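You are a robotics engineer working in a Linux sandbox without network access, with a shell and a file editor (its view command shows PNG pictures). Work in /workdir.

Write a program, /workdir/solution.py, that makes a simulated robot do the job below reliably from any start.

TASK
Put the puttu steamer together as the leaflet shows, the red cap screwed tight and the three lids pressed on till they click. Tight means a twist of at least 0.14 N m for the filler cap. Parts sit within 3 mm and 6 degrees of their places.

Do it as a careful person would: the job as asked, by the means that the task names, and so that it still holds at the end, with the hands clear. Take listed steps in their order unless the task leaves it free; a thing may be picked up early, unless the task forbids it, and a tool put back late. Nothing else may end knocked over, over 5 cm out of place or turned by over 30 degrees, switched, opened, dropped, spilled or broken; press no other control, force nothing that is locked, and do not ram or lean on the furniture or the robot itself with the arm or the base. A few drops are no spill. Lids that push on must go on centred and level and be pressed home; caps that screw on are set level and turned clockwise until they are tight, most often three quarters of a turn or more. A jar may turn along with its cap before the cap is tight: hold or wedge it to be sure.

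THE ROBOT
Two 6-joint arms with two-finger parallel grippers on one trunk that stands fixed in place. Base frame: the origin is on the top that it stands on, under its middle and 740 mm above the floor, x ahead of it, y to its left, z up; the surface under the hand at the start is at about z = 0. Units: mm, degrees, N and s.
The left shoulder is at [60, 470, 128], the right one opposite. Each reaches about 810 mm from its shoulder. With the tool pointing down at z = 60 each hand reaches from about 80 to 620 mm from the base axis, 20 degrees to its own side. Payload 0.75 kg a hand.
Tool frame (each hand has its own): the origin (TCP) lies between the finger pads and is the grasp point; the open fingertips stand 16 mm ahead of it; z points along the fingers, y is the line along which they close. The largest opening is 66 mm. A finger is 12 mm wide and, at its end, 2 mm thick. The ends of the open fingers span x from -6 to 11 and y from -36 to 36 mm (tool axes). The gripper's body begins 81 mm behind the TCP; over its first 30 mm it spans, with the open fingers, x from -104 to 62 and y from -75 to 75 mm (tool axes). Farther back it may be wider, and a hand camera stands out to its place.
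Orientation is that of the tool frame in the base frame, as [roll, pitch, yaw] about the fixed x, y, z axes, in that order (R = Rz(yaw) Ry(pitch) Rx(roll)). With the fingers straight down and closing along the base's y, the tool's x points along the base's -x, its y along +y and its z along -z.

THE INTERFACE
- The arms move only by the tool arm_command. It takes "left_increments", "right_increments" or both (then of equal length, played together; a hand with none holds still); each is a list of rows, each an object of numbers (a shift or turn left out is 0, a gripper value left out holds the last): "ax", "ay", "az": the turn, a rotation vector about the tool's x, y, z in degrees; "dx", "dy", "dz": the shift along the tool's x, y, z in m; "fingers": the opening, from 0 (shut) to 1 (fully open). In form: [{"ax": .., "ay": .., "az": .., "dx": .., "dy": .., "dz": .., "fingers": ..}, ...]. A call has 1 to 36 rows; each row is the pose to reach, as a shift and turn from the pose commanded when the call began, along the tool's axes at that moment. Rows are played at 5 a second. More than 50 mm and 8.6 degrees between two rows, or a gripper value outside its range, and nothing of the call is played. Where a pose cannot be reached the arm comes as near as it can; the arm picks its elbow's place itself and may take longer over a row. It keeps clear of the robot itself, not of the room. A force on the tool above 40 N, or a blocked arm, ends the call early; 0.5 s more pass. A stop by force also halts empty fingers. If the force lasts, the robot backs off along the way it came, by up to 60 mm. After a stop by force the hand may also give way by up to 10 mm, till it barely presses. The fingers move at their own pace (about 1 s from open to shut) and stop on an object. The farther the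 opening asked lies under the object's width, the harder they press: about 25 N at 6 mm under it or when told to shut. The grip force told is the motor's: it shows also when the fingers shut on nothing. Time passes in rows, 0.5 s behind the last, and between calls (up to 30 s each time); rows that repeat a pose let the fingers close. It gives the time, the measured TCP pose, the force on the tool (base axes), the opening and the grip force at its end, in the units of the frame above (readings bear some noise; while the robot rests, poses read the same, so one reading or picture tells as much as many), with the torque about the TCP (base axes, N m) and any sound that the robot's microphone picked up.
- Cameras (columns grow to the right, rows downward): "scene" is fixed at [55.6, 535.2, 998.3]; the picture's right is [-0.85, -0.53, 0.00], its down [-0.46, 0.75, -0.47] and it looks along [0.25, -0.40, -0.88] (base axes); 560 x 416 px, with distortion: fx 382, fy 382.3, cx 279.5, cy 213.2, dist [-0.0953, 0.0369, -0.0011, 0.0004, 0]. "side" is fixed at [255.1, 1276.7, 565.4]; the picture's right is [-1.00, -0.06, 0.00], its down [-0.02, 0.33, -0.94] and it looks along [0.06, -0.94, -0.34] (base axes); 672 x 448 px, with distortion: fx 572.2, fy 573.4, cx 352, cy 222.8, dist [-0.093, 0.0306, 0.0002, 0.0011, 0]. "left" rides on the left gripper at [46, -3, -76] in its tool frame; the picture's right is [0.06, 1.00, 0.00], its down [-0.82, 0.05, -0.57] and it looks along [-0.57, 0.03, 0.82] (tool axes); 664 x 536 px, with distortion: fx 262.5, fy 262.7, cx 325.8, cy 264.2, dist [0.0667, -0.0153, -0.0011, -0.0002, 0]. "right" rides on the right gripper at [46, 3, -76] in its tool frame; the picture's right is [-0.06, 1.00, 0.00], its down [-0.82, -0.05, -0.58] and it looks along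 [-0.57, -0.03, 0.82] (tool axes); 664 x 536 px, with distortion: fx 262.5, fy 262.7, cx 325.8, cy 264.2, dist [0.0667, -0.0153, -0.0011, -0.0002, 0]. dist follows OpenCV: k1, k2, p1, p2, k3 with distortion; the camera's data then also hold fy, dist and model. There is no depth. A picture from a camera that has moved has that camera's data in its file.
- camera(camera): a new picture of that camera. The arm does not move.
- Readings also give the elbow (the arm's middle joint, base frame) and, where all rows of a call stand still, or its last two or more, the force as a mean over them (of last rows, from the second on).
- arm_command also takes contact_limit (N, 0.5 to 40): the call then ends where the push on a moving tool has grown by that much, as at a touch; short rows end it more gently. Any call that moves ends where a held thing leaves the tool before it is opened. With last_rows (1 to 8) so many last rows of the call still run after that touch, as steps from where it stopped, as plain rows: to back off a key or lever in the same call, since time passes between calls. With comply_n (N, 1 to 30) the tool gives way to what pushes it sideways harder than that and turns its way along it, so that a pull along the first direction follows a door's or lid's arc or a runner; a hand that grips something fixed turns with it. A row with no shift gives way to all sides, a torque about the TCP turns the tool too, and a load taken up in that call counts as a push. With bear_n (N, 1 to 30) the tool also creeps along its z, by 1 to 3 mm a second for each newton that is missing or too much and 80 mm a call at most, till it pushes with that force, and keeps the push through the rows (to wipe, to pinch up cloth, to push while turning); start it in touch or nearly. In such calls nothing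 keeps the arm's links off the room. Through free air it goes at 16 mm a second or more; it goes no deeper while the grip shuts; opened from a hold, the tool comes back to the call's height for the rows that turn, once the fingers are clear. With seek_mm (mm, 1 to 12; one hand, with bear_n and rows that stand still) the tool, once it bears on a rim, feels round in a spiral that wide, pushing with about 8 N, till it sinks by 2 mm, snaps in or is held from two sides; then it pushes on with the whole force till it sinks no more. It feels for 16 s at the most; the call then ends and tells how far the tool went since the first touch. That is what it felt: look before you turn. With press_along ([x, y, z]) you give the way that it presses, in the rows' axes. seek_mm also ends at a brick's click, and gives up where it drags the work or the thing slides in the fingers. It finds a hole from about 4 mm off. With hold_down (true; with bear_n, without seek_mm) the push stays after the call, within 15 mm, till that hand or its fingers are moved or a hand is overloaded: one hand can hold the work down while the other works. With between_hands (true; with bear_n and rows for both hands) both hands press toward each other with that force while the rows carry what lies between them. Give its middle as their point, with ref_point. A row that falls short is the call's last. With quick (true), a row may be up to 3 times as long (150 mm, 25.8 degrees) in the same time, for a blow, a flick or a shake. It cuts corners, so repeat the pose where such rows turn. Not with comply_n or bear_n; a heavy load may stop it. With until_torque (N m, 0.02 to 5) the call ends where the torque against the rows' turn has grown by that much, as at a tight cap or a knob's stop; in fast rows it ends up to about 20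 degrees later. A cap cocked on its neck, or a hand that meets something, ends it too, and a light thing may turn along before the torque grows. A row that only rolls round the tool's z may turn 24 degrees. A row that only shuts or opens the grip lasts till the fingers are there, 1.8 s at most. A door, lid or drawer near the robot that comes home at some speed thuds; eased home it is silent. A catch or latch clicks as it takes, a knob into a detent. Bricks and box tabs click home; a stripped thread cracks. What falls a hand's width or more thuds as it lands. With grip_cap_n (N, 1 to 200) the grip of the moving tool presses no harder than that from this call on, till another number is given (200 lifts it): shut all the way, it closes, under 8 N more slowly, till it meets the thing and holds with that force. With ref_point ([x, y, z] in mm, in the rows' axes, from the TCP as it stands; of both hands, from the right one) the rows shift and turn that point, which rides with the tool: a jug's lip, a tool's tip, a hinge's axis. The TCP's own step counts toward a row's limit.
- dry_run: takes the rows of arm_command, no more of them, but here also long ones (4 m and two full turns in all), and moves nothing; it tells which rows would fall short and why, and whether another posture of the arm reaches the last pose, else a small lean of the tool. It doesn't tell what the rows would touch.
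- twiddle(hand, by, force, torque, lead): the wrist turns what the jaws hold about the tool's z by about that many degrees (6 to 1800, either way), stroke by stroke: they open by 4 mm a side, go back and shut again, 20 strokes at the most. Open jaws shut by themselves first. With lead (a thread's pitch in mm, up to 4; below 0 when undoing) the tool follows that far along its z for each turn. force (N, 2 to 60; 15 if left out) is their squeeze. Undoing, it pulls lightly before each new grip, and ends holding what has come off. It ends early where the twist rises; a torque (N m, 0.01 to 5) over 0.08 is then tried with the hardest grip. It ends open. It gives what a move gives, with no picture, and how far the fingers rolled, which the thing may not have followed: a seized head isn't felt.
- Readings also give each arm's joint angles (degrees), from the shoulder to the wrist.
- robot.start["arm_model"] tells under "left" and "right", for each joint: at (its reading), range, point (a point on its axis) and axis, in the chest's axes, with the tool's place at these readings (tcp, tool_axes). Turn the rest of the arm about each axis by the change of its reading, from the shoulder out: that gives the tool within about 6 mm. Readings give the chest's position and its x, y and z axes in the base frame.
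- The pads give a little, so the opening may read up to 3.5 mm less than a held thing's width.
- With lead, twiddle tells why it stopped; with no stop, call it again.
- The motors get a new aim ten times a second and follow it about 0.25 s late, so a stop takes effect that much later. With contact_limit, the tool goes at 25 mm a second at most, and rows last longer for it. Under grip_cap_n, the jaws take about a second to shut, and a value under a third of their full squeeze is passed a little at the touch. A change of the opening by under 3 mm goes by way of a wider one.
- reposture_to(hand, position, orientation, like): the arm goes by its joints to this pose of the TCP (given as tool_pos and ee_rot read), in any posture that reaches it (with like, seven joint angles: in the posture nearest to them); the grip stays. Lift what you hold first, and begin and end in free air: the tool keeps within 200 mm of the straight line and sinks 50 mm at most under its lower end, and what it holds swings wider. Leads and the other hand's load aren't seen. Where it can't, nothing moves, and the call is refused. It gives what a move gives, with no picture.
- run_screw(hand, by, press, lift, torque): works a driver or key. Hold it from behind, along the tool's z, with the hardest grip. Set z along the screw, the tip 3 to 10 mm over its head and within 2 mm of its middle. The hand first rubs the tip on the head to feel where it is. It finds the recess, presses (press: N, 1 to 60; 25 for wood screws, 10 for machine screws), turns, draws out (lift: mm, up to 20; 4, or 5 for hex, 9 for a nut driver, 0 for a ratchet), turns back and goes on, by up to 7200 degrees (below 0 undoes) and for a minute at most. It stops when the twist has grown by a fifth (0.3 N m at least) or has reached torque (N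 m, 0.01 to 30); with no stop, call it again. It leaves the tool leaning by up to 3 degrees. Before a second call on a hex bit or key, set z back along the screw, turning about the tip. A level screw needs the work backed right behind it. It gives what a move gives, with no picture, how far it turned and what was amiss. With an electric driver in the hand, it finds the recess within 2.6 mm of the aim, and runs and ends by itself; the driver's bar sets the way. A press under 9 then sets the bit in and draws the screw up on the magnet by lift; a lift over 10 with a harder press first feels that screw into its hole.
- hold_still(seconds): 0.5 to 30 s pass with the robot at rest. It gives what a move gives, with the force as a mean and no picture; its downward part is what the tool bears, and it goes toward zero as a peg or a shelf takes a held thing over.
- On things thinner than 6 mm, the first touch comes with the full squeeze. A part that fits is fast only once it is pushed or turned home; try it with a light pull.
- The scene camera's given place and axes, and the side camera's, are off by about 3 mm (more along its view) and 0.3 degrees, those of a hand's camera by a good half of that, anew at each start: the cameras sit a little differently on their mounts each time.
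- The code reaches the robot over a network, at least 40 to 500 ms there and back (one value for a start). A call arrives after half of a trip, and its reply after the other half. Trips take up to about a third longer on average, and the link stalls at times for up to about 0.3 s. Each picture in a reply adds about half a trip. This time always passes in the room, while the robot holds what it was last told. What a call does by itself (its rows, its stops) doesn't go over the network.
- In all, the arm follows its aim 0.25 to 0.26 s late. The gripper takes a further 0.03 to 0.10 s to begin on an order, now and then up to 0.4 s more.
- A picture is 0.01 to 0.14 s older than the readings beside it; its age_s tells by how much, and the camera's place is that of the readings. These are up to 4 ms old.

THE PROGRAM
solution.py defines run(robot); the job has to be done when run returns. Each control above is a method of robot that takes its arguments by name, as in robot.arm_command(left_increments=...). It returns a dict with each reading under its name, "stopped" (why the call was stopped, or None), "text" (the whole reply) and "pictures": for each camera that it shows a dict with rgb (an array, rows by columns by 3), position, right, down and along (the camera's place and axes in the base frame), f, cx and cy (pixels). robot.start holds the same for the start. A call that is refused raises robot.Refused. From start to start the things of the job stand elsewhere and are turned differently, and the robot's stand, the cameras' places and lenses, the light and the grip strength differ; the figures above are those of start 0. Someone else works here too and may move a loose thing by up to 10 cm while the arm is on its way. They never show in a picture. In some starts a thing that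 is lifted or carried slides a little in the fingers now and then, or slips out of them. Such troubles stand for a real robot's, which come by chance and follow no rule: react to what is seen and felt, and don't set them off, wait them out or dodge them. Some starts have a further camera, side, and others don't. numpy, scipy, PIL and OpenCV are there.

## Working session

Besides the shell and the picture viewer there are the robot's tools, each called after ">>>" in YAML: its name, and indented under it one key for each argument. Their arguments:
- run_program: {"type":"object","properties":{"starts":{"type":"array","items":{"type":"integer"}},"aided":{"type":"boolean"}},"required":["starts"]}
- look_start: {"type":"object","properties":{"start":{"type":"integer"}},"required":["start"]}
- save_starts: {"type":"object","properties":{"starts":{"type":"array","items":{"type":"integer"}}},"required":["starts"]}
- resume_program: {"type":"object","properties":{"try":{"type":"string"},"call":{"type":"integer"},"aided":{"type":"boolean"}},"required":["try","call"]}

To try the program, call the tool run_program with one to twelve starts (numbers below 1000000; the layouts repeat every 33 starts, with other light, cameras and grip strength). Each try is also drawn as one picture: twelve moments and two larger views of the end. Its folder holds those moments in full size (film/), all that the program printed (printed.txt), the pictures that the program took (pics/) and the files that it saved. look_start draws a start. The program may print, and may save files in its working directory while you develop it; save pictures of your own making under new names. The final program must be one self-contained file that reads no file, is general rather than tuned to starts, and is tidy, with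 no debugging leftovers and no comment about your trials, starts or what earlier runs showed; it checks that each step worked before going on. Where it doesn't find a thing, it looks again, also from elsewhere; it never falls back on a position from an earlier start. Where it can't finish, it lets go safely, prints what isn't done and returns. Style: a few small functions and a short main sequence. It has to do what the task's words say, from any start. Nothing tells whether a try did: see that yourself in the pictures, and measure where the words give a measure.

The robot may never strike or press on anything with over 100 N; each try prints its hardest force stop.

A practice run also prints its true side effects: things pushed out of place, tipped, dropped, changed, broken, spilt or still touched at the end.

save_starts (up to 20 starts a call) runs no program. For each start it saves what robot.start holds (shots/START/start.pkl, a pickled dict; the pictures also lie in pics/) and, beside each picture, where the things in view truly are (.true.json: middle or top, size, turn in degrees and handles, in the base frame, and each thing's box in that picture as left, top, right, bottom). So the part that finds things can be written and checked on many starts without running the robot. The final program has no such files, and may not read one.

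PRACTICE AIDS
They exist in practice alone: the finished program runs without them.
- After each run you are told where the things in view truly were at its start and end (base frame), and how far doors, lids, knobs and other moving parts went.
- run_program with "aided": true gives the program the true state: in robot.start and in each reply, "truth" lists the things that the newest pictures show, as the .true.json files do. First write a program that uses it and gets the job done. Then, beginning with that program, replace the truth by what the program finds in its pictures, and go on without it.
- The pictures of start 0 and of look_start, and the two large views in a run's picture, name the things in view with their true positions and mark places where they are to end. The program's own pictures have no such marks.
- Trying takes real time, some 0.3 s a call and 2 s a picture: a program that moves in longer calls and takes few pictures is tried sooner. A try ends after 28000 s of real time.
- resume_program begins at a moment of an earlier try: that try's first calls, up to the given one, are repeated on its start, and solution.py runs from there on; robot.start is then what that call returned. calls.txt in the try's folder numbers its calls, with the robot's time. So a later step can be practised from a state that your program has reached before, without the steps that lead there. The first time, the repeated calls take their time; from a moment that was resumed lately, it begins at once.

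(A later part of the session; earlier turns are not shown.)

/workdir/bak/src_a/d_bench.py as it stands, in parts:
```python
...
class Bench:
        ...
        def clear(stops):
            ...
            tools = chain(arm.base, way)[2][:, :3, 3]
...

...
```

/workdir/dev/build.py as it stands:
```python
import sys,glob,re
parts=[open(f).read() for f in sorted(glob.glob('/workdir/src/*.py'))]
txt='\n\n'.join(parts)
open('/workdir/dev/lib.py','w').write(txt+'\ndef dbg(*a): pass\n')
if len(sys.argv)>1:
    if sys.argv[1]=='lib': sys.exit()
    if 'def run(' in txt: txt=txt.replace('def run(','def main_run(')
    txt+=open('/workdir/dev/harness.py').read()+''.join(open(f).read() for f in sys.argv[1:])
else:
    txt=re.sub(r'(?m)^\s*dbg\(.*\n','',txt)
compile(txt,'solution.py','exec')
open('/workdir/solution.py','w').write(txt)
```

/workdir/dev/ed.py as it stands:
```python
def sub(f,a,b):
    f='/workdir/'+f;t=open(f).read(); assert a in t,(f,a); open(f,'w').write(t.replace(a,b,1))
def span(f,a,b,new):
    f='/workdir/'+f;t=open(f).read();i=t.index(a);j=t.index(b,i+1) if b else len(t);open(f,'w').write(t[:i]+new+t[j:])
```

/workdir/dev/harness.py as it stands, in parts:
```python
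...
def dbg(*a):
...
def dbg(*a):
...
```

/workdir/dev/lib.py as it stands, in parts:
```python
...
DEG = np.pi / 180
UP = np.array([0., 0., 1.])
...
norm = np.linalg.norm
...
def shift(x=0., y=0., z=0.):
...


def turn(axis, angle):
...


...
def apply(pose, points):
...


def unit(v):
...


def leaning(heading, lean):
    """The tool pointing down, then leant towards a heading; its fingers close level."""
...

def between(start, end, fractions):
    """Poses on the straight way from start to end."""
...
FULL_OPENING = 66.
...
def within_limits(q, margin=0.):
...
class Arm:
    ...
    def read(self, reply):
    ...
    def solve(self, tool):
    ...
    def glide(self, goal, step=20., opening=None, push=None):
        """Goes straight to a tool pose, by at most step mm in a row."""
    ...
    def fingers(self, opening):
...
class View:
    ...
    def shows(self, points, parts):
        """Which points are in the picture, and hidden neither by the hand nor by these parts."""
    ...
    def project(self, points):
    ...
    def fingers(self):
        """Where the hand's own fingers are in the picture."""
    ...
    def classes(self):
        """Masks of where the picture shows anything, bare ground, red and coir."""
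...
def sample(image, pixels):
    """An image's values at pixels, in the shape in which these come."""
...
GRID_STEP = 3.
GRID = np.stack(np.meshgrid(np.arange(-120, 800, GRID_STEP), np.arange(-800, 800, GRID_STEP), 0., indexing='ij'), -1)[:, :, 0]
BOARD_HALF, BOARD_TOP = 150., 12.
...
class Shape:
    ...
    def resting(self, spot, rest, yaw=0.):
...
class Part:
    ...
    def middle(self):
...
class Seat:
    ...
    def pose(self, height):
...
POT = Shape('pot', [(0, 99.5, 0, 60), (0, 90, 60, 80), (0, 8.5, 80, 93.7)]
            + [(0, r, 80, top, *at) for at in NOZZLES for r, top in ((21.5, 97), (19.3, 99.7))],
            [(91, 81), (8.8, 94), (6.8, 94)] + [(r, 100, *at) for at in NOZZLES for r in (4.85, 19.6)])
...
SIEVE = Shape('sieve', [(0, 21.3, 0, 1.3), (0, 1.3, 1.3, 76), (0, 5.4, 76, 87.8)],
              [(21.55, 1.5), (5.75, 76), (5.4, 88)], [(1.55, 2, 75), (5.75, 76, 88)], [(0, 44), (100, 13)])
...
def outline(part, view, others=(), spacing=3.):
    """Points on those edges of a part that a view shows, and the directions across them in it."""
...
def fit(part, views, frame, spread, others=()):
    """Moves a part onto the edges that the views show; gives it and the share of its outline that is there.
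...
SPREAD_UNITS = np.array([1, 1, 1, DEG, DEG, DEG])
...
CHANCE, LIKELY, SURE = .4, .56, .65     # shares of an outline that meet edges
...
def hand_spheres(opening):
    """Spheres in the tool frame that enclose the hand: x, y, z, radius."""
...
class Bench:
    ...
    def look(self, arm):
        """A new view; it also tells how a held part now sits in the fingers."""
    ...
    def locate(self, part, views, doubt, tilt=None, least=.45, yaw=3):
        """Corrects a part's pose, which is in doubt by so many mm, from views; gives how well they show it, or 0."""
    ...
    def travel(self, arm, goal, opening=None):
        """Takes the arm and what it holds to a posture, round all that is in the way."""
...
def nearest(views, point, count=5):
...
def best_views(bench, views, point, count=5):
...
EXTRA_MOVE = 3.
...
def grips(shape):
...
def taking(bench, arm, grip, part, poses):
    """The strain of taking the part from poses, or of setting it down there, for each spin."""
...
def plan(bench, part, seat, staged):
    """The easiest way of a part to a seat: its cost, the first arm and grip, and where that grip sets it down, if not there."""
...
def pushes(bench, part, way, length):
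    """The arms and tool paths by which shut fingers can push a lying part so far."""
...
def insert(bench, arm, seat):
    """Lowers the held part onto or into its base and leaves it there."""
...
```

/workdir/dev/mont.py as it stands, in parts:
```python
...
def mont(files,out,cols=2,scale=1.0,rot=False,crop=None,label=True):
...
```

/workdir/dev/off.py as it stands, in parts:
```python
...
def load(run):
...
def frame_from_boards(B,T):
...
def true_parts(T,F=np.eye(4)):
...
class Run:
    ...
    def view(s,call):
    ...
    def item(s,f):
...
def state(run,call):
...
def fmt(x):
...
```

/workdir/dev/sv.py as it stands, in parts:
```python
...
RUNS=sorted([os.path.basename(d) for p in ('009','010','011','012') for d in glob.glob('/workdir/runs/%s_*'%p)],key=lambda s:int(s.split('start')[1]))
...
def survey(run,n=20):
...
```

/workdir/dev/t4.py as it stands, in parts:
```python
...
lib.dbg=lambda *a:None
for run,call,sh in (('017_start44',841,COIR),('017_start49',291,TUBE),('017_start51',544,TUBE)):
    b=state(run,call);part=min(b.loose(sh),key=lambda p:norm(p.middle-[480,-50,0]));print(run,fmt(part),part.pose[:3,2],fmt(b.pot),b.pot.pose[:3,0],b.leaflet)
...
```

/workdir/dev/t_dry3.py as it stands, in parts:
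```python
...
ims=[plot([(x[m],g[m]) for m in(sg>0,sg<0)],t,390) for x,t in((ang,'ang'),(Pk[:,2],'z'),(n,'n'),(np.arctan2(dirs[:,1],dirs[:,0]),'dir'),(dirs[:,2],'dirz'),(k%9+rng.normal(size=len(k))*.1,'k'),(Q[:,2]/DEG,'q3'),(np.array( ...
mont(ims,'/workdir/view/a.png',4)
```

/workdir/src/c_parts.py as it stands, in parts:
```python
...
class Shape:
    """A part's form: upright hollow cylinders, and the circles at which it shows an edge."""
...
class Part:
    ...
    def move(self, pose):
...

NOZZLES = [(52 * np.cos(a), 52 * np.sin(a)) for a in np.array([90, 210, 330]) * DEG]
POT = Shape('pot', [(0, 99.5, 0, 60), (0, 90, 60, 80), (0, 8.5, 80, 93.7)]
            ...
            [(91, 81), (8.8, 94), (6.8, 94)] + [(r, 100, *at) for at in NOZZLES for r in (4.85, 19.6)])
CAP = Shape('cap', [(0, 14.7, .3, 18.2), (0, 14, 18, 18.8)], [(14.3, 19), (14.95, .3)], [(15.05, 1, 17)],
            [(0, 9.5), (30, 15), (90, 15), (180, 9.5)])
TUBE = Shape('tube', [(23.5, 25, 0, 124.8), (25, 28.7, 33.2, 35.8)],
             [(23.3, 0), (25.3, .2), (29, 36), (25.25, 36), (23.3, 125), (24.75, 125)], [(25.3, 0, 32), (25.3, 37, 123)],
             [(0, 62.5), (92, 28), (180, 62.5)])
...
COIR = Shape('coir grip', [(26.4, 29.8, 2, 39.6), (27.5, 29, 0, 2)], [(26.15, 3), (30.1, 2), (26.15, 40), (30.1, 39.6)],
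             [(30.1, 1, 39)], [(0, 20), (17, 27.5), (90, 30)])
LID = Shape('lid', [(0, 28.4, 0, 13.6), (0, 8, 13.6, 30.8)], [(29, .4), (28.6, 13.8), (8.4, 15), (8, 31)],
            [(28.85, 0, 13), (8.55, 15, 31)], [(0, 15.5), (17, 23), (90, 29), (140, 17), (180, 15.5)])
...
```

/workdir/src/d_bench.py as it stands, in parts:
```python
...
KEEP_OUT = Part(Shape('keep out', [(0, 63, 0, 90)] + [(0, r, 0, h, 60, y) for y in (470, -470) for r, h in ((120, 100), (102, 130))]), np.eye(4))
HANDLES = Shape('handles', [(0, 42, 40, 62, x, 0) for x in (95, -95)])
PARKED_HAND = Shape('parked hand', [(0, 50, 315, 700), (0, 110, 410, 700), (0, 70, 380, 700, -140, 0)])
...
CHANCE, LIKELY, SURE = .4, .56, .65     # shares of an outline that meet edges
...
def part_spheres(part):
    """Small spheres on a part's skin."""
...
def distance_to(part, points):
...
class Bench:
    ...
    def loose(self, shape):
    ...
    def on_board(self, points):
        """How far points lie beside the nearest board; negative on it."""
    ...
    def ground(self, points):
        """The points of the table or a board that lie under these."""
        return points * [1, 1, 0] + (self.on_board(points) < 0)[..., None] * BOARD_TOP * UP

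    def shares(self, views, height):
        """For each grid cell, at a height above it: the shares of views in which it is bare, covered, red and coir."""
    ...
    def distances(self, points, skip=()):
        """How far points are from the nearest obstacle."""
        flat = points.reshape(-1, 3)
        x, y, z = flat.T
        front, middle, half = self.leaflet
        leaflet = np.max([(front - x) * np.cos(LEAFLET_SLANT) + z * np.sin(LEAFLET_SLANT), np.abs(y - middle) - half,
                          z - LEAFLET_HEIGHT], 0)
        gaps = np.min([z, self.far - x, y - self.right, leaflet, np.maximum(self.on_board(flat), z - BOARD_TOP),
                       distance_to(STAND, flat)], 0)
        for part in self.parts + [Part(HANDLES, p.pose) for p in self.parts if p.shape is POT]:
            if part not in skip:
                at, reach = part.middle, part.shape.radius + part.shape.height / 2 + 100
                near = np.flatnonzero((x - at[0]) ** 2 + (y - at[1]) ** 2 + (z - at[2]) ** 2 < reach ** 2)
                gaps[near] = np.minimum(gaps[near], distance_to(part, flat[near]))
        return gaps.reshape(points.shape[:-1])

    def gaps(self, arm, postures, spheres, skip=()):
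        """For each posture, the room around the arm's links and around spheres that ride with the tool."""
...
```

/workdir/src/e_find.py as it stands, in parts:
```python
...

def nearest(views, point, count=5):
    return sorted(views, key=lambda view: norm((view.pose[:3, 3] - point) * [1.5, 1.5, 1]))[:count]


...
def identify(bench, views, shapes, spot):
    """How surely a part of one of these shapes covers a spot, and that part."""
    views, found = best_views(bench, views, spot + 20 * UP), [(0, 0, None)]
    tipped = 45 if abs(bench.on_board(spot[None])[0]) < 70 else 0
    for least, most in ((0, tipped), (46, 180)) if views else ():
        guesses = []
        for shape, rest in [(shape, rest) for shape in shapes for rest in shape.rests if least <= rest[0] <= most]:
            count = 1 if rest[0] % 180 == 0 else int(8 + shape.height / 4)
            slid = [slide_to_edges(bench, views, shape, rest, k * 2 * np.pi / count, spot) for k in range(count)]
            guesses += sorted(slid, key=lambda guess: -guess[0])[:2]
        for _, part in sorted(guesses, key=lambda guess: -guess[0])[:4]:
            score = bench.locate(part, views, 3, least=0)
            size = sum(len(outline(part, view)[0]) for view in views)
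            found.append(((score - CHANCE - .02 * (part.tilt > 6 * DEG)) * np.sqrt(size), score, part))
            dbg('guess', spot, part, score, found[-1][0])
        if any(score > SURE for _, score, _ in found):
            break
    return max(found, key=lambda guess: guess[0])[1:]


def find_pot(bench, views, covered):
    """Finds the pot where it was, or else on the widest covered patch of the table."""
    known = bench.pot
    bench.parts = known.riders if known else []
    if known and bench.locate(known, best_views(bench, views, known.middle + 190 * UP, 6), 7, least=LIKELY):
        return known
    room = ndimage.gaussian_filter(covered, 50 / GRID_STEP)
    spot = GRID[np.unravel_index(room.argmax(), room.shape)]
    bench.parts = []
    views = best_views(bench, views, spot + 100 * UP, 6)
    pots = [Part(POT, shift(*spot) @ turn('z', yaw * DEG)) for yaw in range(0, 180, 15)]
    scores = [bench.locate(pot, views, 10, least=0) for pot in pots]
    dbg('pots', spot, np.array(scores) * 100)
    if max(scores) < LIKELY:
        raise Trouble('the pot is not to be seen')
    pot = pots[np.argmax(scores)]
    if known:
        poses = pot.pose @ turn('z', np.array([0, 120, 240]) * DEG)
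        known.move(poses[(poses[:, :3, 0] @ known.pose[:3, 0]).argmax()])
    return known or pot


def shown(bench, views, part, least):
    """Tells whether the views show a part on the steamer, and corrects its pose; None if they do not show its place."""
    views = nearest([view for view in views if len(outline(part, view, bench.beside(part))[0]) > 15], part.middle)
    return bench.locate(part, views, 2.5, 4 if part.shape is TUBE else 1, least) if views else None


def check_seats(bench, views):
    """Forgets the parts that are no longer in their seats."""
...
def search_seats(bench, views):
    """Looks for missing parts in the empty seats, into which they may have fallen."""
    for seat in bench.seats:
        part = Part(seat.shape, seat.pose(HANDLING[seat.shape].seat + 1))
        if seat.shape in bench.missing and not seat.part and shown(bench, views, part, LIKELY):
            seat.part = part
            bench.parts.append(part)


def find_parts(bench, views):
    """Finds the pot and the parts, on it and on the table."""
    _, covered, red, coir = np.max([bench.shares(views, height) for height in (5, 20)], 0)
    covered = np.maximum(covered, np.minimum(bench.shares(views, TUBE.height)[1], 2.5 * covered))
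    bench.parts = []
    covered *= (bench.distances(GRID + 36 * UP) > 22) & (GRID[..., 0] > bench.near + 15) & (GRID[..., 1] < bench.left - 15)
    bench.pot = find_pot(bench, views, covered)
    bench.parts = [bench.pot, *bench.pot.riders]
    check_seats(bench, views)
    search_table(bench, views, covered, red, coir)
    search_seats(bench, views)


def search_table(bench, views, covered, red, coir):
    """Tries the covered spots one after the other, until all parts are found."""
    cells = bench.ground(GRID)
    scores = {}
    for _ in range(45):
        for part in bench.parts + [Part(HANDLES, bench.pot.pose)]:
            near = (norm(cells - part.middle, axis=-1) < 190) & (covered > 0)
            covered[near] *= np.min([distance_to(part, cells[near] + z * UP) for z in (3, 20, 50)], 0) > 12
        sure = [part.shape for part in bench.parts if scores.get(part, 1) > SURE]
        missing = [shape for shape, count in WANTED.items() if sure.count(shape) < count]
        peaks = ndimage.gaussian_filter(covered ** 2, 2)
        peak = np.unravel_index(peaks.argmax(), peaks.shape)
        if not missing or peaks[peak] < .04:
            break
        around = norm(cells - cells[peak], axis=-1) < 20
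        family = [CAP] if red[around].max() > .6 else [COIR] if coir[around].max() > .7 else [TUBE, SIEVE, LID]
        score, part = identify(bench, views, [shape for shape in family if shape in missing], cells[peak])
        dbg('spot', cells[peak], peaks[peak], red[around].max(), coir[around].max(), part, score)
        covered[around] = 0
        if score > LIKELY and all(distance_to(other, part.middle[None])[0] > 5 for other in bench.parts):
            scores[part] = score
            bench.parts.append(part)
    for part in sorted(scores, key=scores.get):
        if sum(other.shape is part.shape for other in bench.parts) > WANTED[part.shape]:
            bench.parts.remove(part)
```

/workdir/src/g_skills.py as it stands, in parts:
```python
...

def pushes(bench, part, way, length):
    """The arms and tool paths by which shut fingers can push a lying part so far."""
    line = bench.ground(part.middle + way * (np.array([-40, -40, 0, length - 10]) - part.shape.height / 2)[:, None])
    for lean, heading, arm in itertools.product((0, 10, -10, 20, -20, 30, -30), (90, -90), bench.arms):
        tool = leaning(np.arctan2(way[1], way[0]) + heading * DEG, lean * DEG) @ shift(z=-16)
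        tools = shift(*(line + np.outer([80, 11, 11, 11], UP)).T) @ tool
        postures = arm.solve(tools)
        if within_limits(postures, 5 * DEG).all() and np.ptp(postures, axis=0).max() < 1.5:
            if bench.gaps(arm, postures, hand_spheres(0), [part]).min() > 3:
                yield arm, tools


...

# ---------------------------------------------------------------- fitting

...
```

```bash
cd /workdir/dev && python3 - <<'E'
from off import *
lib.dbg=lambda *a:None
ims=[]
def full(run,c):
    r=Run(run);v=r.view(c);im=(255*(v.rgb/255.)**.8).astype(np.uint8);cv2.putText(im,'%s %d'%(run,c),(3,20),0,.7,(255,255,0),2);return im
def near(run,lo,hi,pt):
    r=Run(run);V=[r.view(c) for c in r.files if lo<c<hi];V=[v for v in V if sample(v.free,v.project(np.array([pt],float)))>.9]
    return full(run,nearest(V,np.array(pt))[0].call)
ims=[near('017_start44',842,886,(455,14,20)),near('017_start49',292,336,(498,22,28)),full('017_start51',542),full('017_start51',595)]
mont(ims,'/workdir/view/a.png',2)
E
python3 tr.py 017_start51 541 546 'puttu tube' | cut -c1-170;python3 tr.py 017_start51 595 600 'puttu tube' | cut -c1-170
```

```text
541 arm_com r 6 {} [501.3, -133.5, 85.7] [159.8, 13.5, -127.4] 66.0 [-10.5, -5.4, -1.5] [0.12, -0.06, 0.01]
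542 cam [('tube', [349, -142, 145], -12, 0), ('tube', [295, -69, 145], -118, 0), ('tube', [492, -103, 27], -32, 92)]
543 arm_com r 2 {} [501.4, -133.4, 85.8] [159.8, 13.5, -127.4] 66.0 [-9.0, -5.9, -0.3] [0.09, -0.04, 0.0]
544 arm_com r 12 {} [503.2, -117.5, 45.3] [159.9, 14.1, -128.4] 65.6 [3.0, -1.2, 5.0] [0.05, 0.22, 0.03]
545 arm_com r 2 {} [503.2, -117.5, 45.1] [159.9, 14.1, -128.4] 65.6 [4.4, -1.0, 4.4] [0.05, 0.17, 0.05]
546 arm_com r 10 {} [500.5, -133.0, 77.3] [159.5, 12.6, -127.8] 66.0 [1.2, 1.0, -3.1] [0.08, -0.05, 0.01]
595 cam [('tube', [349, -141, 145], -11, 0), ('tube', [294, -70, 145], -117, 0), ('tube', [492, -103, 27], -32, 92)]
596 arm_com r 2 {} [500.9, -117.4, 78.1] [170.6, 6.5, -123.4] 66.0 [1.2, 1.6, 3.1] [-0.06, 0.01, -0.06]
597 arm_com r 7 {} [498.8, -119.6, 76.3] [170.6, 4.3, -123.6] 66.0 [-10.2, -7.6, -1.4] [0.09, -0.03, 0.09]
598 arm_com r 10 {} [507.7, -115.7, 54.0] [170.9, 6.0, -124.2] 65.6 [4.9, -1.3, 9.9] [0.13, 0.41, -0.01]
599 arm_com r 2 {} [507.8, -115.6, 53.8] [170.9, 6.0, -124.2] 65.6 [4.5, -1.8, 9.2] [0.12, 0.34, -0.03]
600 arm_com r 10 {} [500.2, -120.7, 82.0] [170.1, 3.5, -123.0] 66.0 [0.9, 1.1, -3.8] [0.01, -0.07, 0.02]
```

View /workdir/view/a.png

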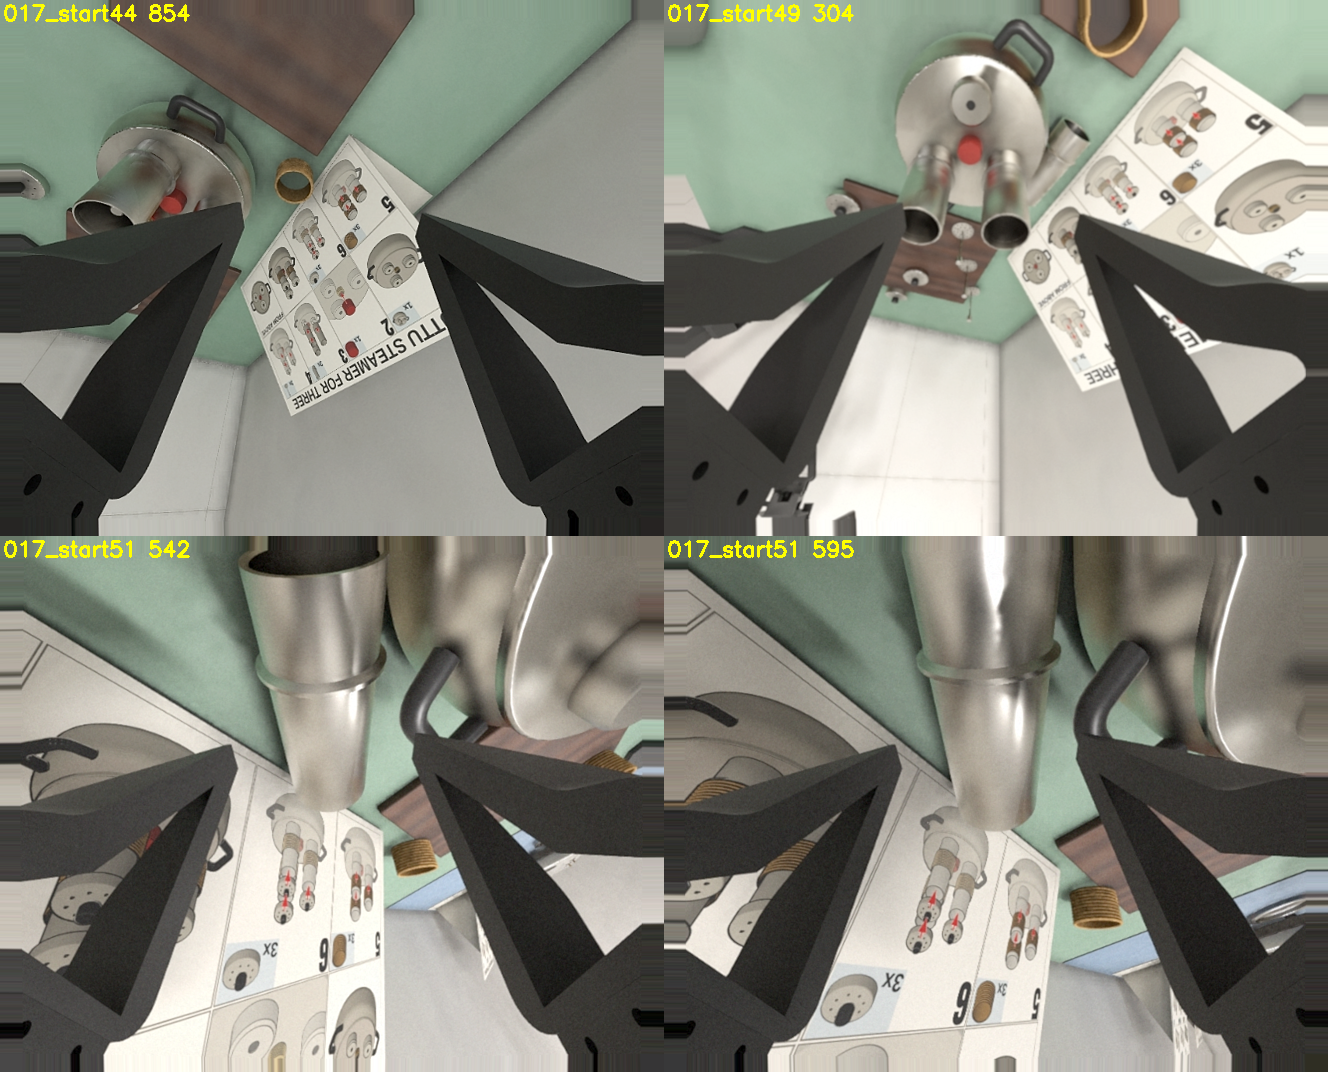

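```bash
cd /workdir/dev && cat > t5.py <<'E'
from sv import *
lib.dbg=lambda *a:None
import json
print([t for t in json.load(open(glob.glob('/workdir/shots/0/pics/*scene*.true.json')[0])) if 'steamer' in t['name']][0])
ims=[];acc=0
R,Z=np.meshgrid(np.arange(100,150,1.),np.arange(25,85,1.))
for run in RUNS[:8]:
    b,V,P=survey(run);pot=[p for p in P if p.shape is POT][0];b.parts=[pot];b.pot=pot
    b.locate(pot,best_views(b,V,pot.middle+100*UP,6),5);n=s=0
    for sg in(1,-1):
      for y in(-10,0,10):
        pts=apply(pot.pose,np.c_[sg*R.ravel(),y+0*R.ravel(),Z.ravel()])
        for v in V:
            sh=v.shows(pts,[pot]);val=sample(v.rgb.max(-1),v.project(pts));n=n+sh;s=s+sh*val
    m=(s/n).reshape(R.shape);k=np.unravel_index(np.nanargmin(ndimage.gaussian_filter(m,1)),m.shape);print(run,R[k],Z[k],m[k].round(),np.nanmedian(m).round())
E
python3 t5.py | cut -c1-300
```

```text
Traceback (most recent call last):
  File "/workdir/dev/t5.py", line 4, in <module>
    print([t for t in json.load(open(glob.glob('/workdir/shots/0/pics/*scene*.true.json')[0])) if 'steamer' in t['name']][0])
                                                                                                               ~^^^^^^^^
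TypeError: string indices must be integers, not 'str'
```

```bash
cd /workdir/dev && sed -i 4d t5.py && python3 t5.py | cut -c1-300; grep -h -o '"name": "puttu steamer".\{0,400\}' <(tr -d '\n' < $(ls ../shots/0/pics/*scene*.true.json) | tr -s ' ') | head -1
```

```text
009_start0 116.0 66.0 47.0 120.0
010_start1 119.0 58.0 55.0 91.0
009_start2 121.0 58.0 55.0 86.0
009_start3 119.0 58.0 47.0 83.0
009_start4 120.0 58.0 51.0 92.0
012_start5 124.0 64.0 45.0 83.0
012_start6 119.0 58.0 43.0 84.0
012_start7 121.0 59.0 60.0 96.0
"name": "puttu steamer", "centre": [324.0, -46.0, 50.0], "size": [260.0, 199.0, 100.0], "yaw": 162.0, "tilt": 0, "foot_top_z": [0.0, 100.0], "box": [286, 142, 339, 209]}, {"name": "puttu tube", "centre": [377.0, 431.0, 63.0], "size": [58.0, 58.0, 125.0], "yaw": 50.0, "tilt": 0, "foot_top_z": [0.0, 125.0], "box": [173, 280, 205, 314]}, {"name": "stemmed sieve", "centre": [294.0, -336.0, 56.0], "size": [43.0, 43.0, 88.0],
```

```bash
cd /workdir/dev && cat > t5.py <<'E'
from sv import *
lib.dbg=lambda *a:None
for run in RUNS[int(sys.argv[1])::2]:
    b,V,P=survey(run);pot=[p for p in P if p.shape is POT][0];b.parts=[pot];b.pot=pot
    W=best_views(b,V,pot.middle+100*UP,6);b.locate(pot,W,5);out=[]
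    for R,Z in((124,62),(122,59)):
      for k in range(3):
        pts=apply(pot.pose@turn('z',k*120*DEG),np.array([(sg*R,y,Z) for sg in(1,-1) for y in(-15,-5,5,15)],float))
        val=np.concatenate([sample(v.rgb.max(-1),v.project(pts))[v.shows(pts,[pot])] for v in V])
        bare=np.concatenate([sample(v.classes()[...,1],v.project(pts))[v.shows(pts,[pot])] for v in V])
        out.append('%3.0f/%.2f'%(np.median(val),bare.mean()))
      out.append('|')
    print(run,*out,flush=True)
E
(python3 t5.py 0 > /tmp/a.txt & python3 t5.py 1 > /tmp/b.txt; wait); cat /tmp/a.txt /tmp/b.txt
```

```text
009_start0  63/0.17 112/0.82 137/0.94 |  57/0.11 111/0.84 134/0.94 |
009_start2  53/0.16 151/0.91 156/0.91 |  54/0.13 152/0.95 153/0.93 |
009_start4  48/0.06 165/1.00 156/0.97 |  52/0.08 163/0.99 156/0.95 |
012_start6  38/0.13 141/0.90 136/0.95 |  49/0.21 139/0.93 136/0.93 |
011_start8  37/0.04 120/0.98 116/0.92 |  43/0.04 121/0.98 116/0.91 |
010_start10  52/0.10 145/0.97 151/0.97 |  60/0.17 145/0.96 151/0.93 |
012_start12  48/0.02 133/0.85 148/0.73 |  42/0.01 130/0.90 144/0.79 |
012_start14  43/0.10 130/0.91 130/0.89 |  50/0.12 129/0.91 130/0.86 |
012_start16  53/0.08 172/0.97 177/0.99 |  66/0.07 171/0.98 176/0.98 |
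012_start18  74/0.22 123/0.84 105/0.72 |  54/0.04 123/0.84 106/0.71 |
010_start1  53/0.08 168/0.94 162/0.96 |  54/0.06 167/0.94 162/0.93 |
009_start3  40/0.06 145/0.92 139/0.87 |  44/0.12 144/0.92 141/0.89 |
012_start5  50/0.03 142/0.94 148/0.94 |  58/0.03 142/0.94 147/0.93 |
012_start7  66/0.10 170/0.98 175/0.91 |  70/0.15 171/0.97 176/0.88 |
012_start9  48/0.09 153/0.96 150/0.97 |  62/0.10 152/0.97 148/0.97 |
012_start11  44/0.07 143/1.00 143/0.97 |  49/0.07 143/0.98 142/0.96 |
012_start13  45/0.09 133/0.99 133/0.87 |  49/0.10 133/0.97 132/0.88 |
012_start15  59/0.22 136/0.82 106/0.71 |  57/0.08 135/0.80 109/0.69 |
012_start17  57/0.14 162/0.67 179/0.64 |  63/0.13 161/0.68 176/0.66 |
010_start32  55/0.20 151/0.98  96/0.84 |  55/0.12 151/0.98 102/0.80 |
```

```bash
cd /workdir && python3 - <<'E'
import sys;sys.path.insert(0,'dev')
from ed import *
sub('src/c_parts.py',"[(14.3, 19), (14.95, .3)], [(15.05, 1, 17)]","[(14.3, 19), (14.95, .3), (9.4, 0)], [(15.05, 1, 17)]")
sub('src/c_parts.py',"CAP = Shape('cap', [(0, 14.7, .3, 18.2), (0, 14, 18, 18.8)]","CAP = Shape('cap', [(9.6, 14.7, .3, 18.2), (0, 14, 15, 18.8)]")
sub('src/d_bench.py',"HANDLES = Shape('handles', [(0, 42, 40, 62, x, 0) for x in (95, -95)])","HANDLES = Shape('handles', [(0, 21, 52, 68, x, y) for x in (111, -111) for y in (15, -15)])")
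span('src/e_find.py',"    pot = pots[np.argmax(scores)]\n","def shown",'''    pot = pots[np.argmax(scores)]
    poses = pot.pose @ turn('z', np.array([0, 120, 240]) * DEG)
    if known:
        known.move(poses[(poses[:, :3, 0] @ known.pose[:3, 0]).argmax()])
        return known
    return Part(POT, min(poses, key=lambda pose: bare_share(views, apply(pose, HANDLE_BARS), pot)))


''')
sub('src/e_find.py',"def find_pot(",'''def bare_share(views, points, pot):
    """How often the views show bare ground at these points."""
    return np.concatenate([sample(view.classes()[..., 1], view.project(points))[view.shows(points, [pot])] for view in views]).mean()


def find_pot(''')
sub('src/e_find.py','''    """Finds the pot where it was, or else on the widest covered patch of the table."""''','''    """Finds the pot where it was, or else on the widest covered patch; of three turns that suit its nozzles, the handles decide."""''')
sub('src/e_find.py',"def nearest(","HANDLE_BARS = np.array([(x, y, 61.) for x in (123, -123) for y in (-15, -5, 5, 15)])\n\n\ndef nearest(")
sub('src/e_find.py',"        if any(score > SURE for _, score, _ in found):\n","        if CAP not in shapes and any(score > SURE + .1 for _, score, _ in found):\n")
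E
python3 dev/build.py lib; cd dev; cat > t6.py <<'E'
# t6.py run[:call] ... : redo the first survey after each slip/TROUBLE and compare with the truth
from off import *
import re
LOG=[];lib.dbg=lambda *a:LOG.append(a)
for arg in sys.argv[1:]:
    run,*sel=arg.split(':');r=Run(run);L=open(r.dir+'/dbg.txt').read().split('\n')
    T=[int(l.split()[0]) for l in L if '== TROUBLE' in l and re.search('slipped|shifted|left the|cap (is not|does)',l)];S=[int(l.split()[0]) for l in L if '== stock' in l]
    for t in map(int,sel) if sel else T[:5]:
        b=state(r.dir.split('/')[-1],t);s=min([x for x in S if x>t],default=None)
        if not s: continue
        for st in b.seats:
            if 'home' in st.__dict__: st.fast=st.__dict__.pop('home') and st.shape in(CAP,LID)
        V=[r.view(c) for c in r.files if t<c<=s and not any(f['call']==c and f['kind']=='held' for f in r.fits)][-20:];TT={}
        for v in V:
            for x in v.truth or []: TT[(x['name'],tuple(np.round(np.array(x['centre'])/8)))]=x
        TT=list(TT.values());bs={x['name']:x for x in TT if 'board' in x['name']}
        P=true_parts(TT,frame_from_boards(b.boards,list(bs.values())));LOG.clear();t0=time.time();find_parts(b,V);bad=[];left=list(b.parts);odd=[]
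        for p in P:
            q=min([q for q in b.parts if q.shape is p.shape],key=lambda q:norm(q.middle-p.middle),default=None)
            if q is None or norm(q.middle-p.middle)>15: bad.append('MISS '+fmt(p)+'/%d'%p.t['tilt']);continue
            if q in left: left.remove(q)
            if abs(q.tilt/DEG-p.t['tilt'])>10 and not(p.shape is COIR and abs(180-q.tilt/DEG-p.t['tilt'])<10): bad.append('OFF '+fmt(q)+'/%d'%p.t['tilt'])
            elif p.t['tilt']>45 and p.shape in(CAP,LID,COIR): odd.append('ok %s/%d'%(p.shape.name,p.t['tilt']))
        print(run,t,'%.0fs'%(time.time()-t0),odd,bad,['FALSE '+fmt(q) for q in left],flush=True);r.cache.clear()
        if sel:
            for a in LOG:
                if a[0]=='guess' and a[2].shape is CAP: print('  ',*map(fmt,a),a[2].pose[:3,2])
E
(python3 t6.py 017_start43 017_start44 017_start46 017_start49 016_start57 > /tmp/a.txt 2>&1 & python3 t6.py 017_start48 017_start51 017_start39 017_start41 016_start37 > /tmp/b.txt 2>&1; wait); cat /tmp/a.txt /tmp/b.txt | cut -c1-220
```

```text
017_start43 60 28s [] ['MISS cap@[335. -14.  92.] t0/0'] []
017_start44 61 25s ['ok cap/90'] [] []
017_start44 110 25s ['ok cap/90'] [] []
017_start44 178 30s ['ok cap/90'] [] []
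017_start44 233 19s ['ok cap/90'] [] []
017_start44 590 45s [] [] []
017_start46 62 46s ['ok cap/180'] [] []
017_start46 198 15s ['ok cap/180'] [] []
017_start46 307 22s ['ok cap/180'] [] []
017_start46 438 21s ['ok cap/180'] [] []
017_start49 188 28s [] [] []
016_start57 353 18s [] [] []
017_start48 61 18s [] [] []
017_start48 370 20s [] [] []
017_start48 593 13s [] [] []
017_start51 59 28s ['ok cap/90'] [] []
017_start51 198 33s ['ok cap/180'] [] []
017_start51 428 34s [] [] []
017_start51 713 25s [] [] []
017_start51 773 42s [] [] []
017_start39 282 11s [] [] []
017_start39 455 9s [] [] []
017_start39 619 9s [] [] []
017_start41 59 81s ['ok cap/90'] [] []
017_start41 396 9s [] [] []
017_start41 633 5s [] [] []
016_start37 258 13s [] [] []
```

```bash
cd /workdir/dev; (python3 t6.py 017_start51:59 017_start44:61 > /tmp/a.txt 2>&1 & python3 t6.py 017_start41:59 017_start46:62 > /tmp/b.txt 2>&1; wait); cat /tmp/a.txt /tmp/b.txt | cut -c1-120 | head -50; python3 - <<'E'
from off import *
for run,c in (('017_start51',109),('017_start44',280),('017_start41',109)):
    r=Run(run);f=[f for f in r.fits if f['shape']=='cap' and f['kind']=='locate' and c<=f['call']<c+3][-1];v,p,o=r.item(f);lib.dbg=lambda *a:None
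    out=[]
    for F in (np.eye(4),shift(z=CAP.height)@turn('y',np.pi)):
        q,s=fit(Part(CAP,p.pose@F),[v],shift(*p.middle),SPREAD_UNITS*[2,2,2,3,3,3]);out.append('%s %.2f %.1f'%(q.pose[:3,2],s,(s-CHANCE)*len(outline(q,v)[0])**.5))
    print(run,out)
E
```

```text
017_start51 59 24s ['ok cap/90'] [] []
   guess [ 288. -224.    0.] cap@[ 287. -215.   12.] t0 0.57 3.17 [-0.  0.  1.]
   guess [ 288. -224.    0.] cap@[ 288. -214.   15.] t26 0.55 2.40 [-0.07 -0.43  0.9 ]
   guess [ 288. -224.    0.] cap@[ 288. -217.   13.] t26 0.64 3.98 [-0.27  0.33  0.9 ]
   guess [ 288. -224.    0.] cap@[ 288. -215.   16.] t89 0.92 10.25 [-0.83 -0.56  0.01]
   guess [ 288. -224.    0.] cap@[ 288. -215.   16.] t91 0.95 10.59 [ 0.82  0.57 -0.02]
   guess [ 288. -224.    0.] cap@[ 288. -215.   11.] t179 0.60 3.62 [ 0.   -0.02 -1.  ]
017_start44 61 21s ['ok cap/90'] [] []
   guess [ 345. -227.    0.] cap@[ 349. -225.   16.] t25 0.71 5.54 [-0.28 -0.31  0.91]
   guess [ 345. -227.    0.] cap@[ 348. -224.   16.] t25 0.72 5.48 [-0.22 -0.37  0.9 ]
   guess [ 345. -227.    0.] cap@[ 347. -226.   11.] t0 0.55 2.83 [ 0. -0.  1.]
   guess [ 345. -227.    0.] cap@[ 348. -226.   17.] t90 0.86 9.70 [-0.15  0.99 -0.01]
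   guess [ 345. -227.    0.] cap@[ 348. -224.   16.] t93 0.79 7.90 [ 0.11 -0.99 -0.06]
   guess [ 345. -227.    0.] cap@[ 349. -225.   11.] t174 0.53 2.27 [ 0.09  0.03 -1.  ]
017_start41 59 20s ['ok cap/90'] [] []
   guess [ 579. -539.    0.] cap@[ 581. -543.   12.] t0 0.63 4.16 [-0. -0.  1.]
   guess [ 579. -539.    0.] cap@[ 580. -537.   19.] t87 0.76 7.24 [ 0.15 -0.99  0.05]
   guess [ 579. -539.    0.] cap@[ 580. -538.   19.] t93 0.88 8.41 [-0.14  0.99 -0.05]
   guess [ 579. -539.    0.] cap@[ 581. -541.   12.] t173 0.59 3.35 [ 0.04 -0.11 -0.99]
017_start46 62 37s ['ok cap/180'] [] []
   guess [ 357. -230.   12.] cap@[ 359. -230.   25.] t0 0.77 7.01 [ 0. -0.  1.]
   guess [ 357. -230.   12.] cap@[ 359. -229.   24.] t177 0.95 11.06 [-0.01  0.05 -1.  ]
   guess [ 357. -230.   12.] cap@[ 360. -231.   27.] t90 0.59 3.42 [ 0.84 -0.54 -0.  ]
   guess [ 357. -230.   12.] cap@[ 359. -228.   25.] t94 0.59 3.42 [-0.54 -0.84 -0.06]
017_start51 ['[-0.82 -0.57  0.07] 0.76 3.0', '[ 0.81  0.58 -0.02] 0.74 3.2']
017_start44 ['[ 0.02  1.   -0.02] 0.80 4.0', '[-0.01 -1.    0.04] 0.66 2.2']
017_start41 ['[-0.18  0.98 -0.03] 0.85 3.8', '[ 0.17 -0.98  0.05] 0.46 0.6']
```

```bash
cd /workdir && python3 - <<'E'
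import sys;sys.path.insert(0,'dev')
from ed import *
sub('src/d_bench.py','''        """The points of the table or a board that lie under these."""
        return points * [1, 1, 0] + (self.on_board(points) < 0)[..., None] * BOARD_TOP * UP
''','''        """The points of the table, a board or the pot's top that lie under these."""
        heights = (self.on_board(points) < 0) * BOARD_TOP
        if self.pot:
            heights[norm(points[..., :2] - self.pot.pose[:2, 3], axis=-1) < 88] = POT_TOP
        return points * [1, 1, 0] + heights[..., None] * UP
''')
sub('src/c_parts.py',"NOZZLES = [","POT_TOP = 82.\nNOZZLES = [")
span('src/e_find.py','def find_parts','def search_table','''def cover(bench, views):
    """For each grid cell, how surely something stands on it, something red, and something of coir."""
    _, covered, red, coir = np.max([bench.shares(views, height) for height in (5, 20)], 0)
    covered = np.maximum(covered, np.minimum(bench.shares(views, TUBE.height)[1], 2.5 * covered))
    free = bench.distances(GRID + 36 * UP, bench.parts) > 22
    return covered * free * (GRID[..., 0] > bench.near + 15) * (GRID[..., 1] < bench.left - 15), red, coir


def find_parts(bench, views):
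    """Finds the pot and the parts, on it and on the table."""
    bench.pot = find_pot(bench, views)
    bench.parts = [bench.pot, *bench.pot.riders]
    check_seats(bench, views)
    search_table(bench, views)
    search_seats(bench, views)


def blot_out(covered, cells, part):
    """Takes the cells that a known part covers off the map."""
    near = norm(cells - part.middle, axis=-1) < 190
    covered[near] *= np.min([distance_to(part, cells[near] + z * UP) for z in (3, 20, 50)], 0) > 12


''')
span('src/e_find.py','def search_table','        sure = ','''def search_table(bench, views):
    """Tries the covered spots one after the other, until all parts are found."""
    cells, scores = bench.ground(GRID), {}
    covered, red, coir = cover(bench, views)
    for part in bench.parts + [Part(HANDLES, bench.pot.pose)]:
        blot_out(covered, cells, part)
    if CAP in bench.missing:
        covered = np.maximum(covered, red * (cells[..., 2] > BOARD_TOP))
    for _ in range(45):
''')
sub('src/e_find.py',"            bench.parts.append(part)\n    for part in sorted(scores","            bench.parts.append(part)\n            blot_out(covered, cells, part)\n    for part in sorted(scores")
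sub('src/e_find.py',"def find_pot(bench, views, covered):","def find_pot(bench, views):")
sub('src/e_find.py',"    room = ndimage.gaussian_filter(covered, 50 / GRID_STEP)\n","    room = ndimage.gaussian_filter(cover(bench, views)[0], 50 / GRID_STEP)\n")
sub('src/d_bench.py',"        for part in self.parts + [Part(HANDLES, p.pose) for p in self.parts if p.shape is POT]:\n            if part not in skip:\n                at,","        parts = [part for part in self.parts if part not in skip]\n        for part in parts + [Part(HANDLES, p.pose) for p in parts if p.shape is POT]:\n            at,")
sub('src/d_bench.py',"""                near = np.flatnonzero((x - at[0]) ** 2 + (y - at[1]) ** 2 + (z - at[2]) ** 2 < reach ** 2)
                gaps[near]""","""            near = np.flatnonzero((x - at[0]) ** 2 + (y - at[1]) ** 2 + (z - at[2]) ** 2 < reach ** 2)
            gaps[near]""")
E
python3 dev/build.py lib; sed -n '/def find_pot/,/def shown/p' src/e_find.py; cd dev;  python3 t6.py 017_start43:60 | cut -c1-150; cat > t4.py <<'E'
from off import *
lib.dbg=lambda *a:print(*map(fmt,a)) if a[0][:2]=='==' else None
for run,call,sh,yaw in (('017_start44',841,COIR,-87),('017_start49',291,TUBE,-99)):
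    b=state(run,call);part=min(b.loose(sh),key=lambda p:norm(p.middle-[480,-50,0]))
    for st in b.seats:
        if 'home' in st.__dict__: st.fast=st.__dict__.pop('home') and st.shape in(CAP,LID)
    k=min(range(3),key=lambda k:abs(np.sin(np.arctan2(b.pot.pose[1,0],b.pot.pose[0,0])+k*120*DEG-yaw*DEG)));b.pot.pose=b.pot.pose@turn('z',k*120*DEG)
    seat=[s for s in b.seats if s.shape is sh and not s.part][0]
    if sh is TUBE: seat.at=NOZZLES[(NOZZLES.index(seat.at)-k)%3]
    print(run,plan(b,part,seat,True)[0])
    if sh is TUBE:
        along=unit(part.pose[:3,2]*[1,1,0]);pose=part.pose
        for L in(35,55,80,110):
            for w in(along,-along):
                n=len(list(pushes(b,part,w,L)));part.pose=shift(*w*L)@pose;print(L,w,n,b.distances(part_spheres(part)[:,:3]+5*UP,[part]).min().round(),plan(b,part,seat,True)[0]);part.pose=pose
E
python3 t4.py
```

```text
def find_pot(bench, views):
    """Finds the pot where it was, or else on the widest covered patch; of three turns that suit its nozzles, the handles decide."""
    known = bench.pot
    bench.parts = known.riders if known else []
    if known and bench.locate(known, best_views(bench, views, known.middle + 190 * UP, 6), 7, least=LIKELY):
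        return known
    room = ndimage.gaussian_filter(cover(bench, views)[0], 50 / GRID_STEP)
    spot = GRID[np.unravel_index(room.argmax(), room.shape)]
    bench.parts = []
    views = best_views(bench, views, spot + 100 * UP, 6)
    pots = [Part(POT, shift(*spot) @ turn('z', yaw * DEG)) for yaw in range(0, 180, 15)]
    scores = [bench.locate(pot, views, 10, least=0) for pot in pots]
    dbg('pots', spot, np.array(scores) * 100)
    if max(scores) < LIKELY:
        raise Trouble('the pot is not to be seen')
    pot = pots[np.argmax(scores)]
    poses = pot.pose @ turn('z', np.array([0, 120, 240]) * DEG)
    if known:
        known.move(poses[(poses[:, :3, 0] @ known.pose[:3, 0]).argmax()])
        return known
    return Part(POT, min(poses, key=lambda pose: bare_share(views, apply(pose, HANDLE_BARS), pot)))


def shown(bench, views, part, least):
017_start43 60 18s [] [] []
   guess [336. -14.  82.] cap@[335. -15.  92.] t0 0.97 10.68 [0. 0. 1.]
   guess [336. -14.  82.] cap@[336. -15.  91.] t174 0.59 3.44 [-0.11 -0.   -0.99]
   guess [336. -14.  82.] cap@[331. -13.  96.] t89 0.53 2.36 [1.   0.   0.01]
   guess [336. -14.  82.] cap@[339. -13.  98.] t90 0.48 1.33 [ 0.51 -0.86  0.  ]
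017_start44 1.6161262336012991
017_start49 inf
35 [-0.08 -1.   -0.  ] 0 -5.0 5.305497104499903
35 [0.08 1.   0.  ] 0 -1.0 inf
55 [-0.08 -1.   -0.  ] 0 -2.0 5.106828440071217
55 [0.08 1.   0.  ] 0 -1.0 10.088388397488757
80 [-0.08 -1.   -0.  ] 0 -0.0 5.22015783689465
80 [0.08 1.   0.  ] 0 -1.0 7.479997007528755
110 [-0.08 -1.   -0.  ] 0 -4.0 5.919006135247361
110 [0.08 1.   0.  ] 0 -4.0 8.133670695537655
```

```bash
cd /workdir/dev && cat >> t4.py <<'E'
for w in(along,-along):
  line = b.ground(part.middle + w * (np.array([-40, -40, 0, 45]) - part.shape.height / 2)[:, None]);res=[]
  for lean,heading,arm in itertools.product((0,10,20,30,40),range(0,360,30),b.arms):
    for flip in(1,-1):
        tool = leaning(np.arctan2(w[1], w[0]) + heading * DEG, flip*lean * DEG) @ shift(z=-16)
        tools = shift(*(line + np.outer([80, 11, 11, 11], UP)).T) @ tool;q=arm.solve(tools)
        if within_limits(q,5*DEG).all(): res.append((round(b.gaps(arm,q,hand_spheres(0),[part]).min(),1),flip*lean,heading,arm.side))
  print(w,line[:,2],sorted(res)[-8:])
E
python3 t4.py | tail -2 | sed 's/np.float64//g'
```

```text
[-0.08 -1.   -0.  ] [0. 0. 0. 0.] [((-13.5), -30, 210, 'left'), ((-12.6), -10, 180, 'left'), ((-10.1), -40, 180, 'left'), ((-2.9), 40, 0, 'left'), ((-2.1), 20, 0, 'left'), ((-0.4), 30, 0, 'left'), ((2.5), -30, 180, 'left'), ((4.5), -20, 180, 'left')]
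[0.08 1.   0.  ] [0. 0. 0. 0.] [((-20.5), -40, 150, 'right'), ((-18.6), 40, 330, 'right'), ((-18.3), -40, 180, 'right'), ((-16.9), 20, 0, 'right'), ((-15.1), 40, 0, 'right'), ((-13.1), -20, 180, 'right'), ((-7.0), -30, 180, 'right'), ((-2.3), 30, 0, 'right')]
```

```bash
cd /workdir && python3 - <<'E'
import sys;sys.path.insert(0,'dev')
from ed import *
span('src/g_skills.py','def pushes','# ---------------------------------------------------------------- fitting','''def pushing(bench, part, way, length):
    """The room, the arm and the tool poses of the freest way for shut fingers to push a lying part so far."""
    line = bench.ground(part.middle + way * (np.array([-40, -40, length - 10]) - part.shape.height / 2)[:, None])
    options = [(-np.inf, None, None)]
    for lean, heading, arm in itertools.product(np.arange(-30, 31, 10) * DEG, np.arange(4) * 90 * DEG, bench.arms):
        tool = leaning(np.arctan2(way[1], way[0]) + heading, lean) @ shift(z=-16)
        tools = shift(*(line + np.outer([80, 11, 11], UP)).T) @ tool
        postures = arm.solve(np.r_[tools, between(tools[1], tools[2], [.3, .6])])
        if within_limits(postures, 5 * DEG).all() and np.ptp(postures, axis=0).max() < 1.5:
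            room = bench.gaps(arm, postures, hand_spheres(0), [part]).min()
            options.append((min(room, 10) - abs(lean) - abs(np.cos(heading)), arm, tools))
    return max(options, key=lambda option: option[0])


def shove(bench, part, seat, cost):
    """Pushes a lying part along its length to where it is easier to take, if there is such a place; tells whether it did."""
    pose, along, best = part.pose, unit(part.pose[:3, 2] * [1, 1, 0]), None
    for length, way in itertools.product((35, 55, 80), (along, -along)):
        room, arm, tools = pushing(bench, part, way, length)
        part.pose = shift(*way * length) @ pose
        skin = part_spheres(part)[:, :3]
        free = bench.distances(skin + 5 * UP, [part]).min() > -4 and skin[:, 0].min() > bench.near + 20
        if room > 0 and free and (then := plan(bench, part, seat, True)[0] + EXTRA_MOVE + length / 30) < cost:
            cost, best = then, (arm, tools, way, part.pose)
        part.pose = pose
    dbg('== shove', part, cost, best and best[3][:3, 3] - pose[:3, 3])
    if best:
        arm, (above, behind, end), way, goal = best
        bench.travel(arm, arm.solve(above), 0)
        arm.glide(behind, 10)
        arm.glide(end, 4)
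        part.pose = goal
        arm.glide(shift(*-25 * way) @ end, 10)
        arm.glide(shift(*80 * UP - 25 * way) @ end, 10)
        arm.fingers(FULL_OPENING)
        bench.locate(part, [bench.look(arm)], 10)
    return bool(best)


''')
E
python3 dev/build.py lib; cd dev; cat > t7.py <<'E'
# coverage of dropped parts
from off import *
lib.dbg=lambda *a:None
g=np.random.default_rng(int(sys.argv[1]));lib.plan=lambda b,p,s,st:(take(b,p),)
def take(b,p): return min(taking(b,a,gr,p,p.pose).min() for a in b.arms for gr in grips(p.shape) if abs(gr.lean)<p.tilt+75*DEG)
class Done(Exception): pass
def tr(*a): raise Done
b=state(*[('017_start49',291),('017_start39',455)][int(sys.argv[1])]);b.travel=tr
for sh,rest in [(CAP,0),(CAP,2),(CAP,3),(TUBE,0),(TUBE,1),(SIEVE,0),(SIEVE,1),(COIR,0),(COIR,2),(LID,0),(LID,3),(LID,4)]:
    n=0;bad=[];shv=0
    while n<50:
        side=1 if sh in(TUBE,COIR) else -1
        xy=np.array([g.uniform(200,520),side*g.uniform(50,450)])+g.normal(size=2)*70
        p=sh.resting(b.ground(np.array([[*xy,0]]))[0],sh.rests[rest],g.uniform(0,7))
        if p.middle[2]>80 or b.distances(part_spheres(p)[:,:3]+3*UP).min()<0: continue
        n+=1;b.parts.append(p);c=take(b,p)
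        if c>20:
            try:
                if np.sin(p.tilt)>.9: shove(b,p,None,c)
                if c>500: bad.append(tuple(int(x) for x in p.middle[:2]))
            except Done: shv+=1
        b.parts.remove(p)
    print(sh.name,sh.rests[rest][0],'shoved',shv,'bad',len(bad),bad[:7],flush=True)
E
(python3 t7.py 0 > /tmp/a.txt 2>&1 & python3 t7.py 1 > /tmp/b.txt 2>&1; wait); cat /tmp/a.txt /tmp/b.txt | cut -c1-150
```

```text
cap 0 shoved 0 bad 0 []
cap 90 shoved 0 bad 0 []
cap 180 shoved 0 bad 2 [(565, -260), (281, 93)]
tube 0 shoved 0 bad 0 []
tube 92 shoved 0 bad 0 []
sieve 0 shoved 0 bad 0 []
sieve 100 shoved 0 bad 0 []
coir grip 0 shoved 0 bad 0 []
coir grip 90 shoved 0 bad 1 [(190, 412)]
lid 0 shoved 0 bad 0 []
lid 140 shoved 0 bad 0 []
lid 180 shoved 0 bad 0 []
cap 0 shoved 0 bad 0 []
cap 90 shoved 1 bad 1 [(189, -427)]
cap 180 shoved 0 bad 0 []
tube 0 shoved 0 bad 0 []
tube 92 shoved 0 bad 0 []
sieve 0 shoved 0 bad 0 []
sieve 100 shoved 1 bad 1 [(440, -19)]
coir grip 0 shoved 0 bad 0 []
coir grip 90 shoved 0 bad 0 []
lid 0 shoved 0 bad 1 [(455, 8)]
lid 140 shoved 0 bad 1 [(302, -156)]
lid 180 shoved 0 bad 0 []
```

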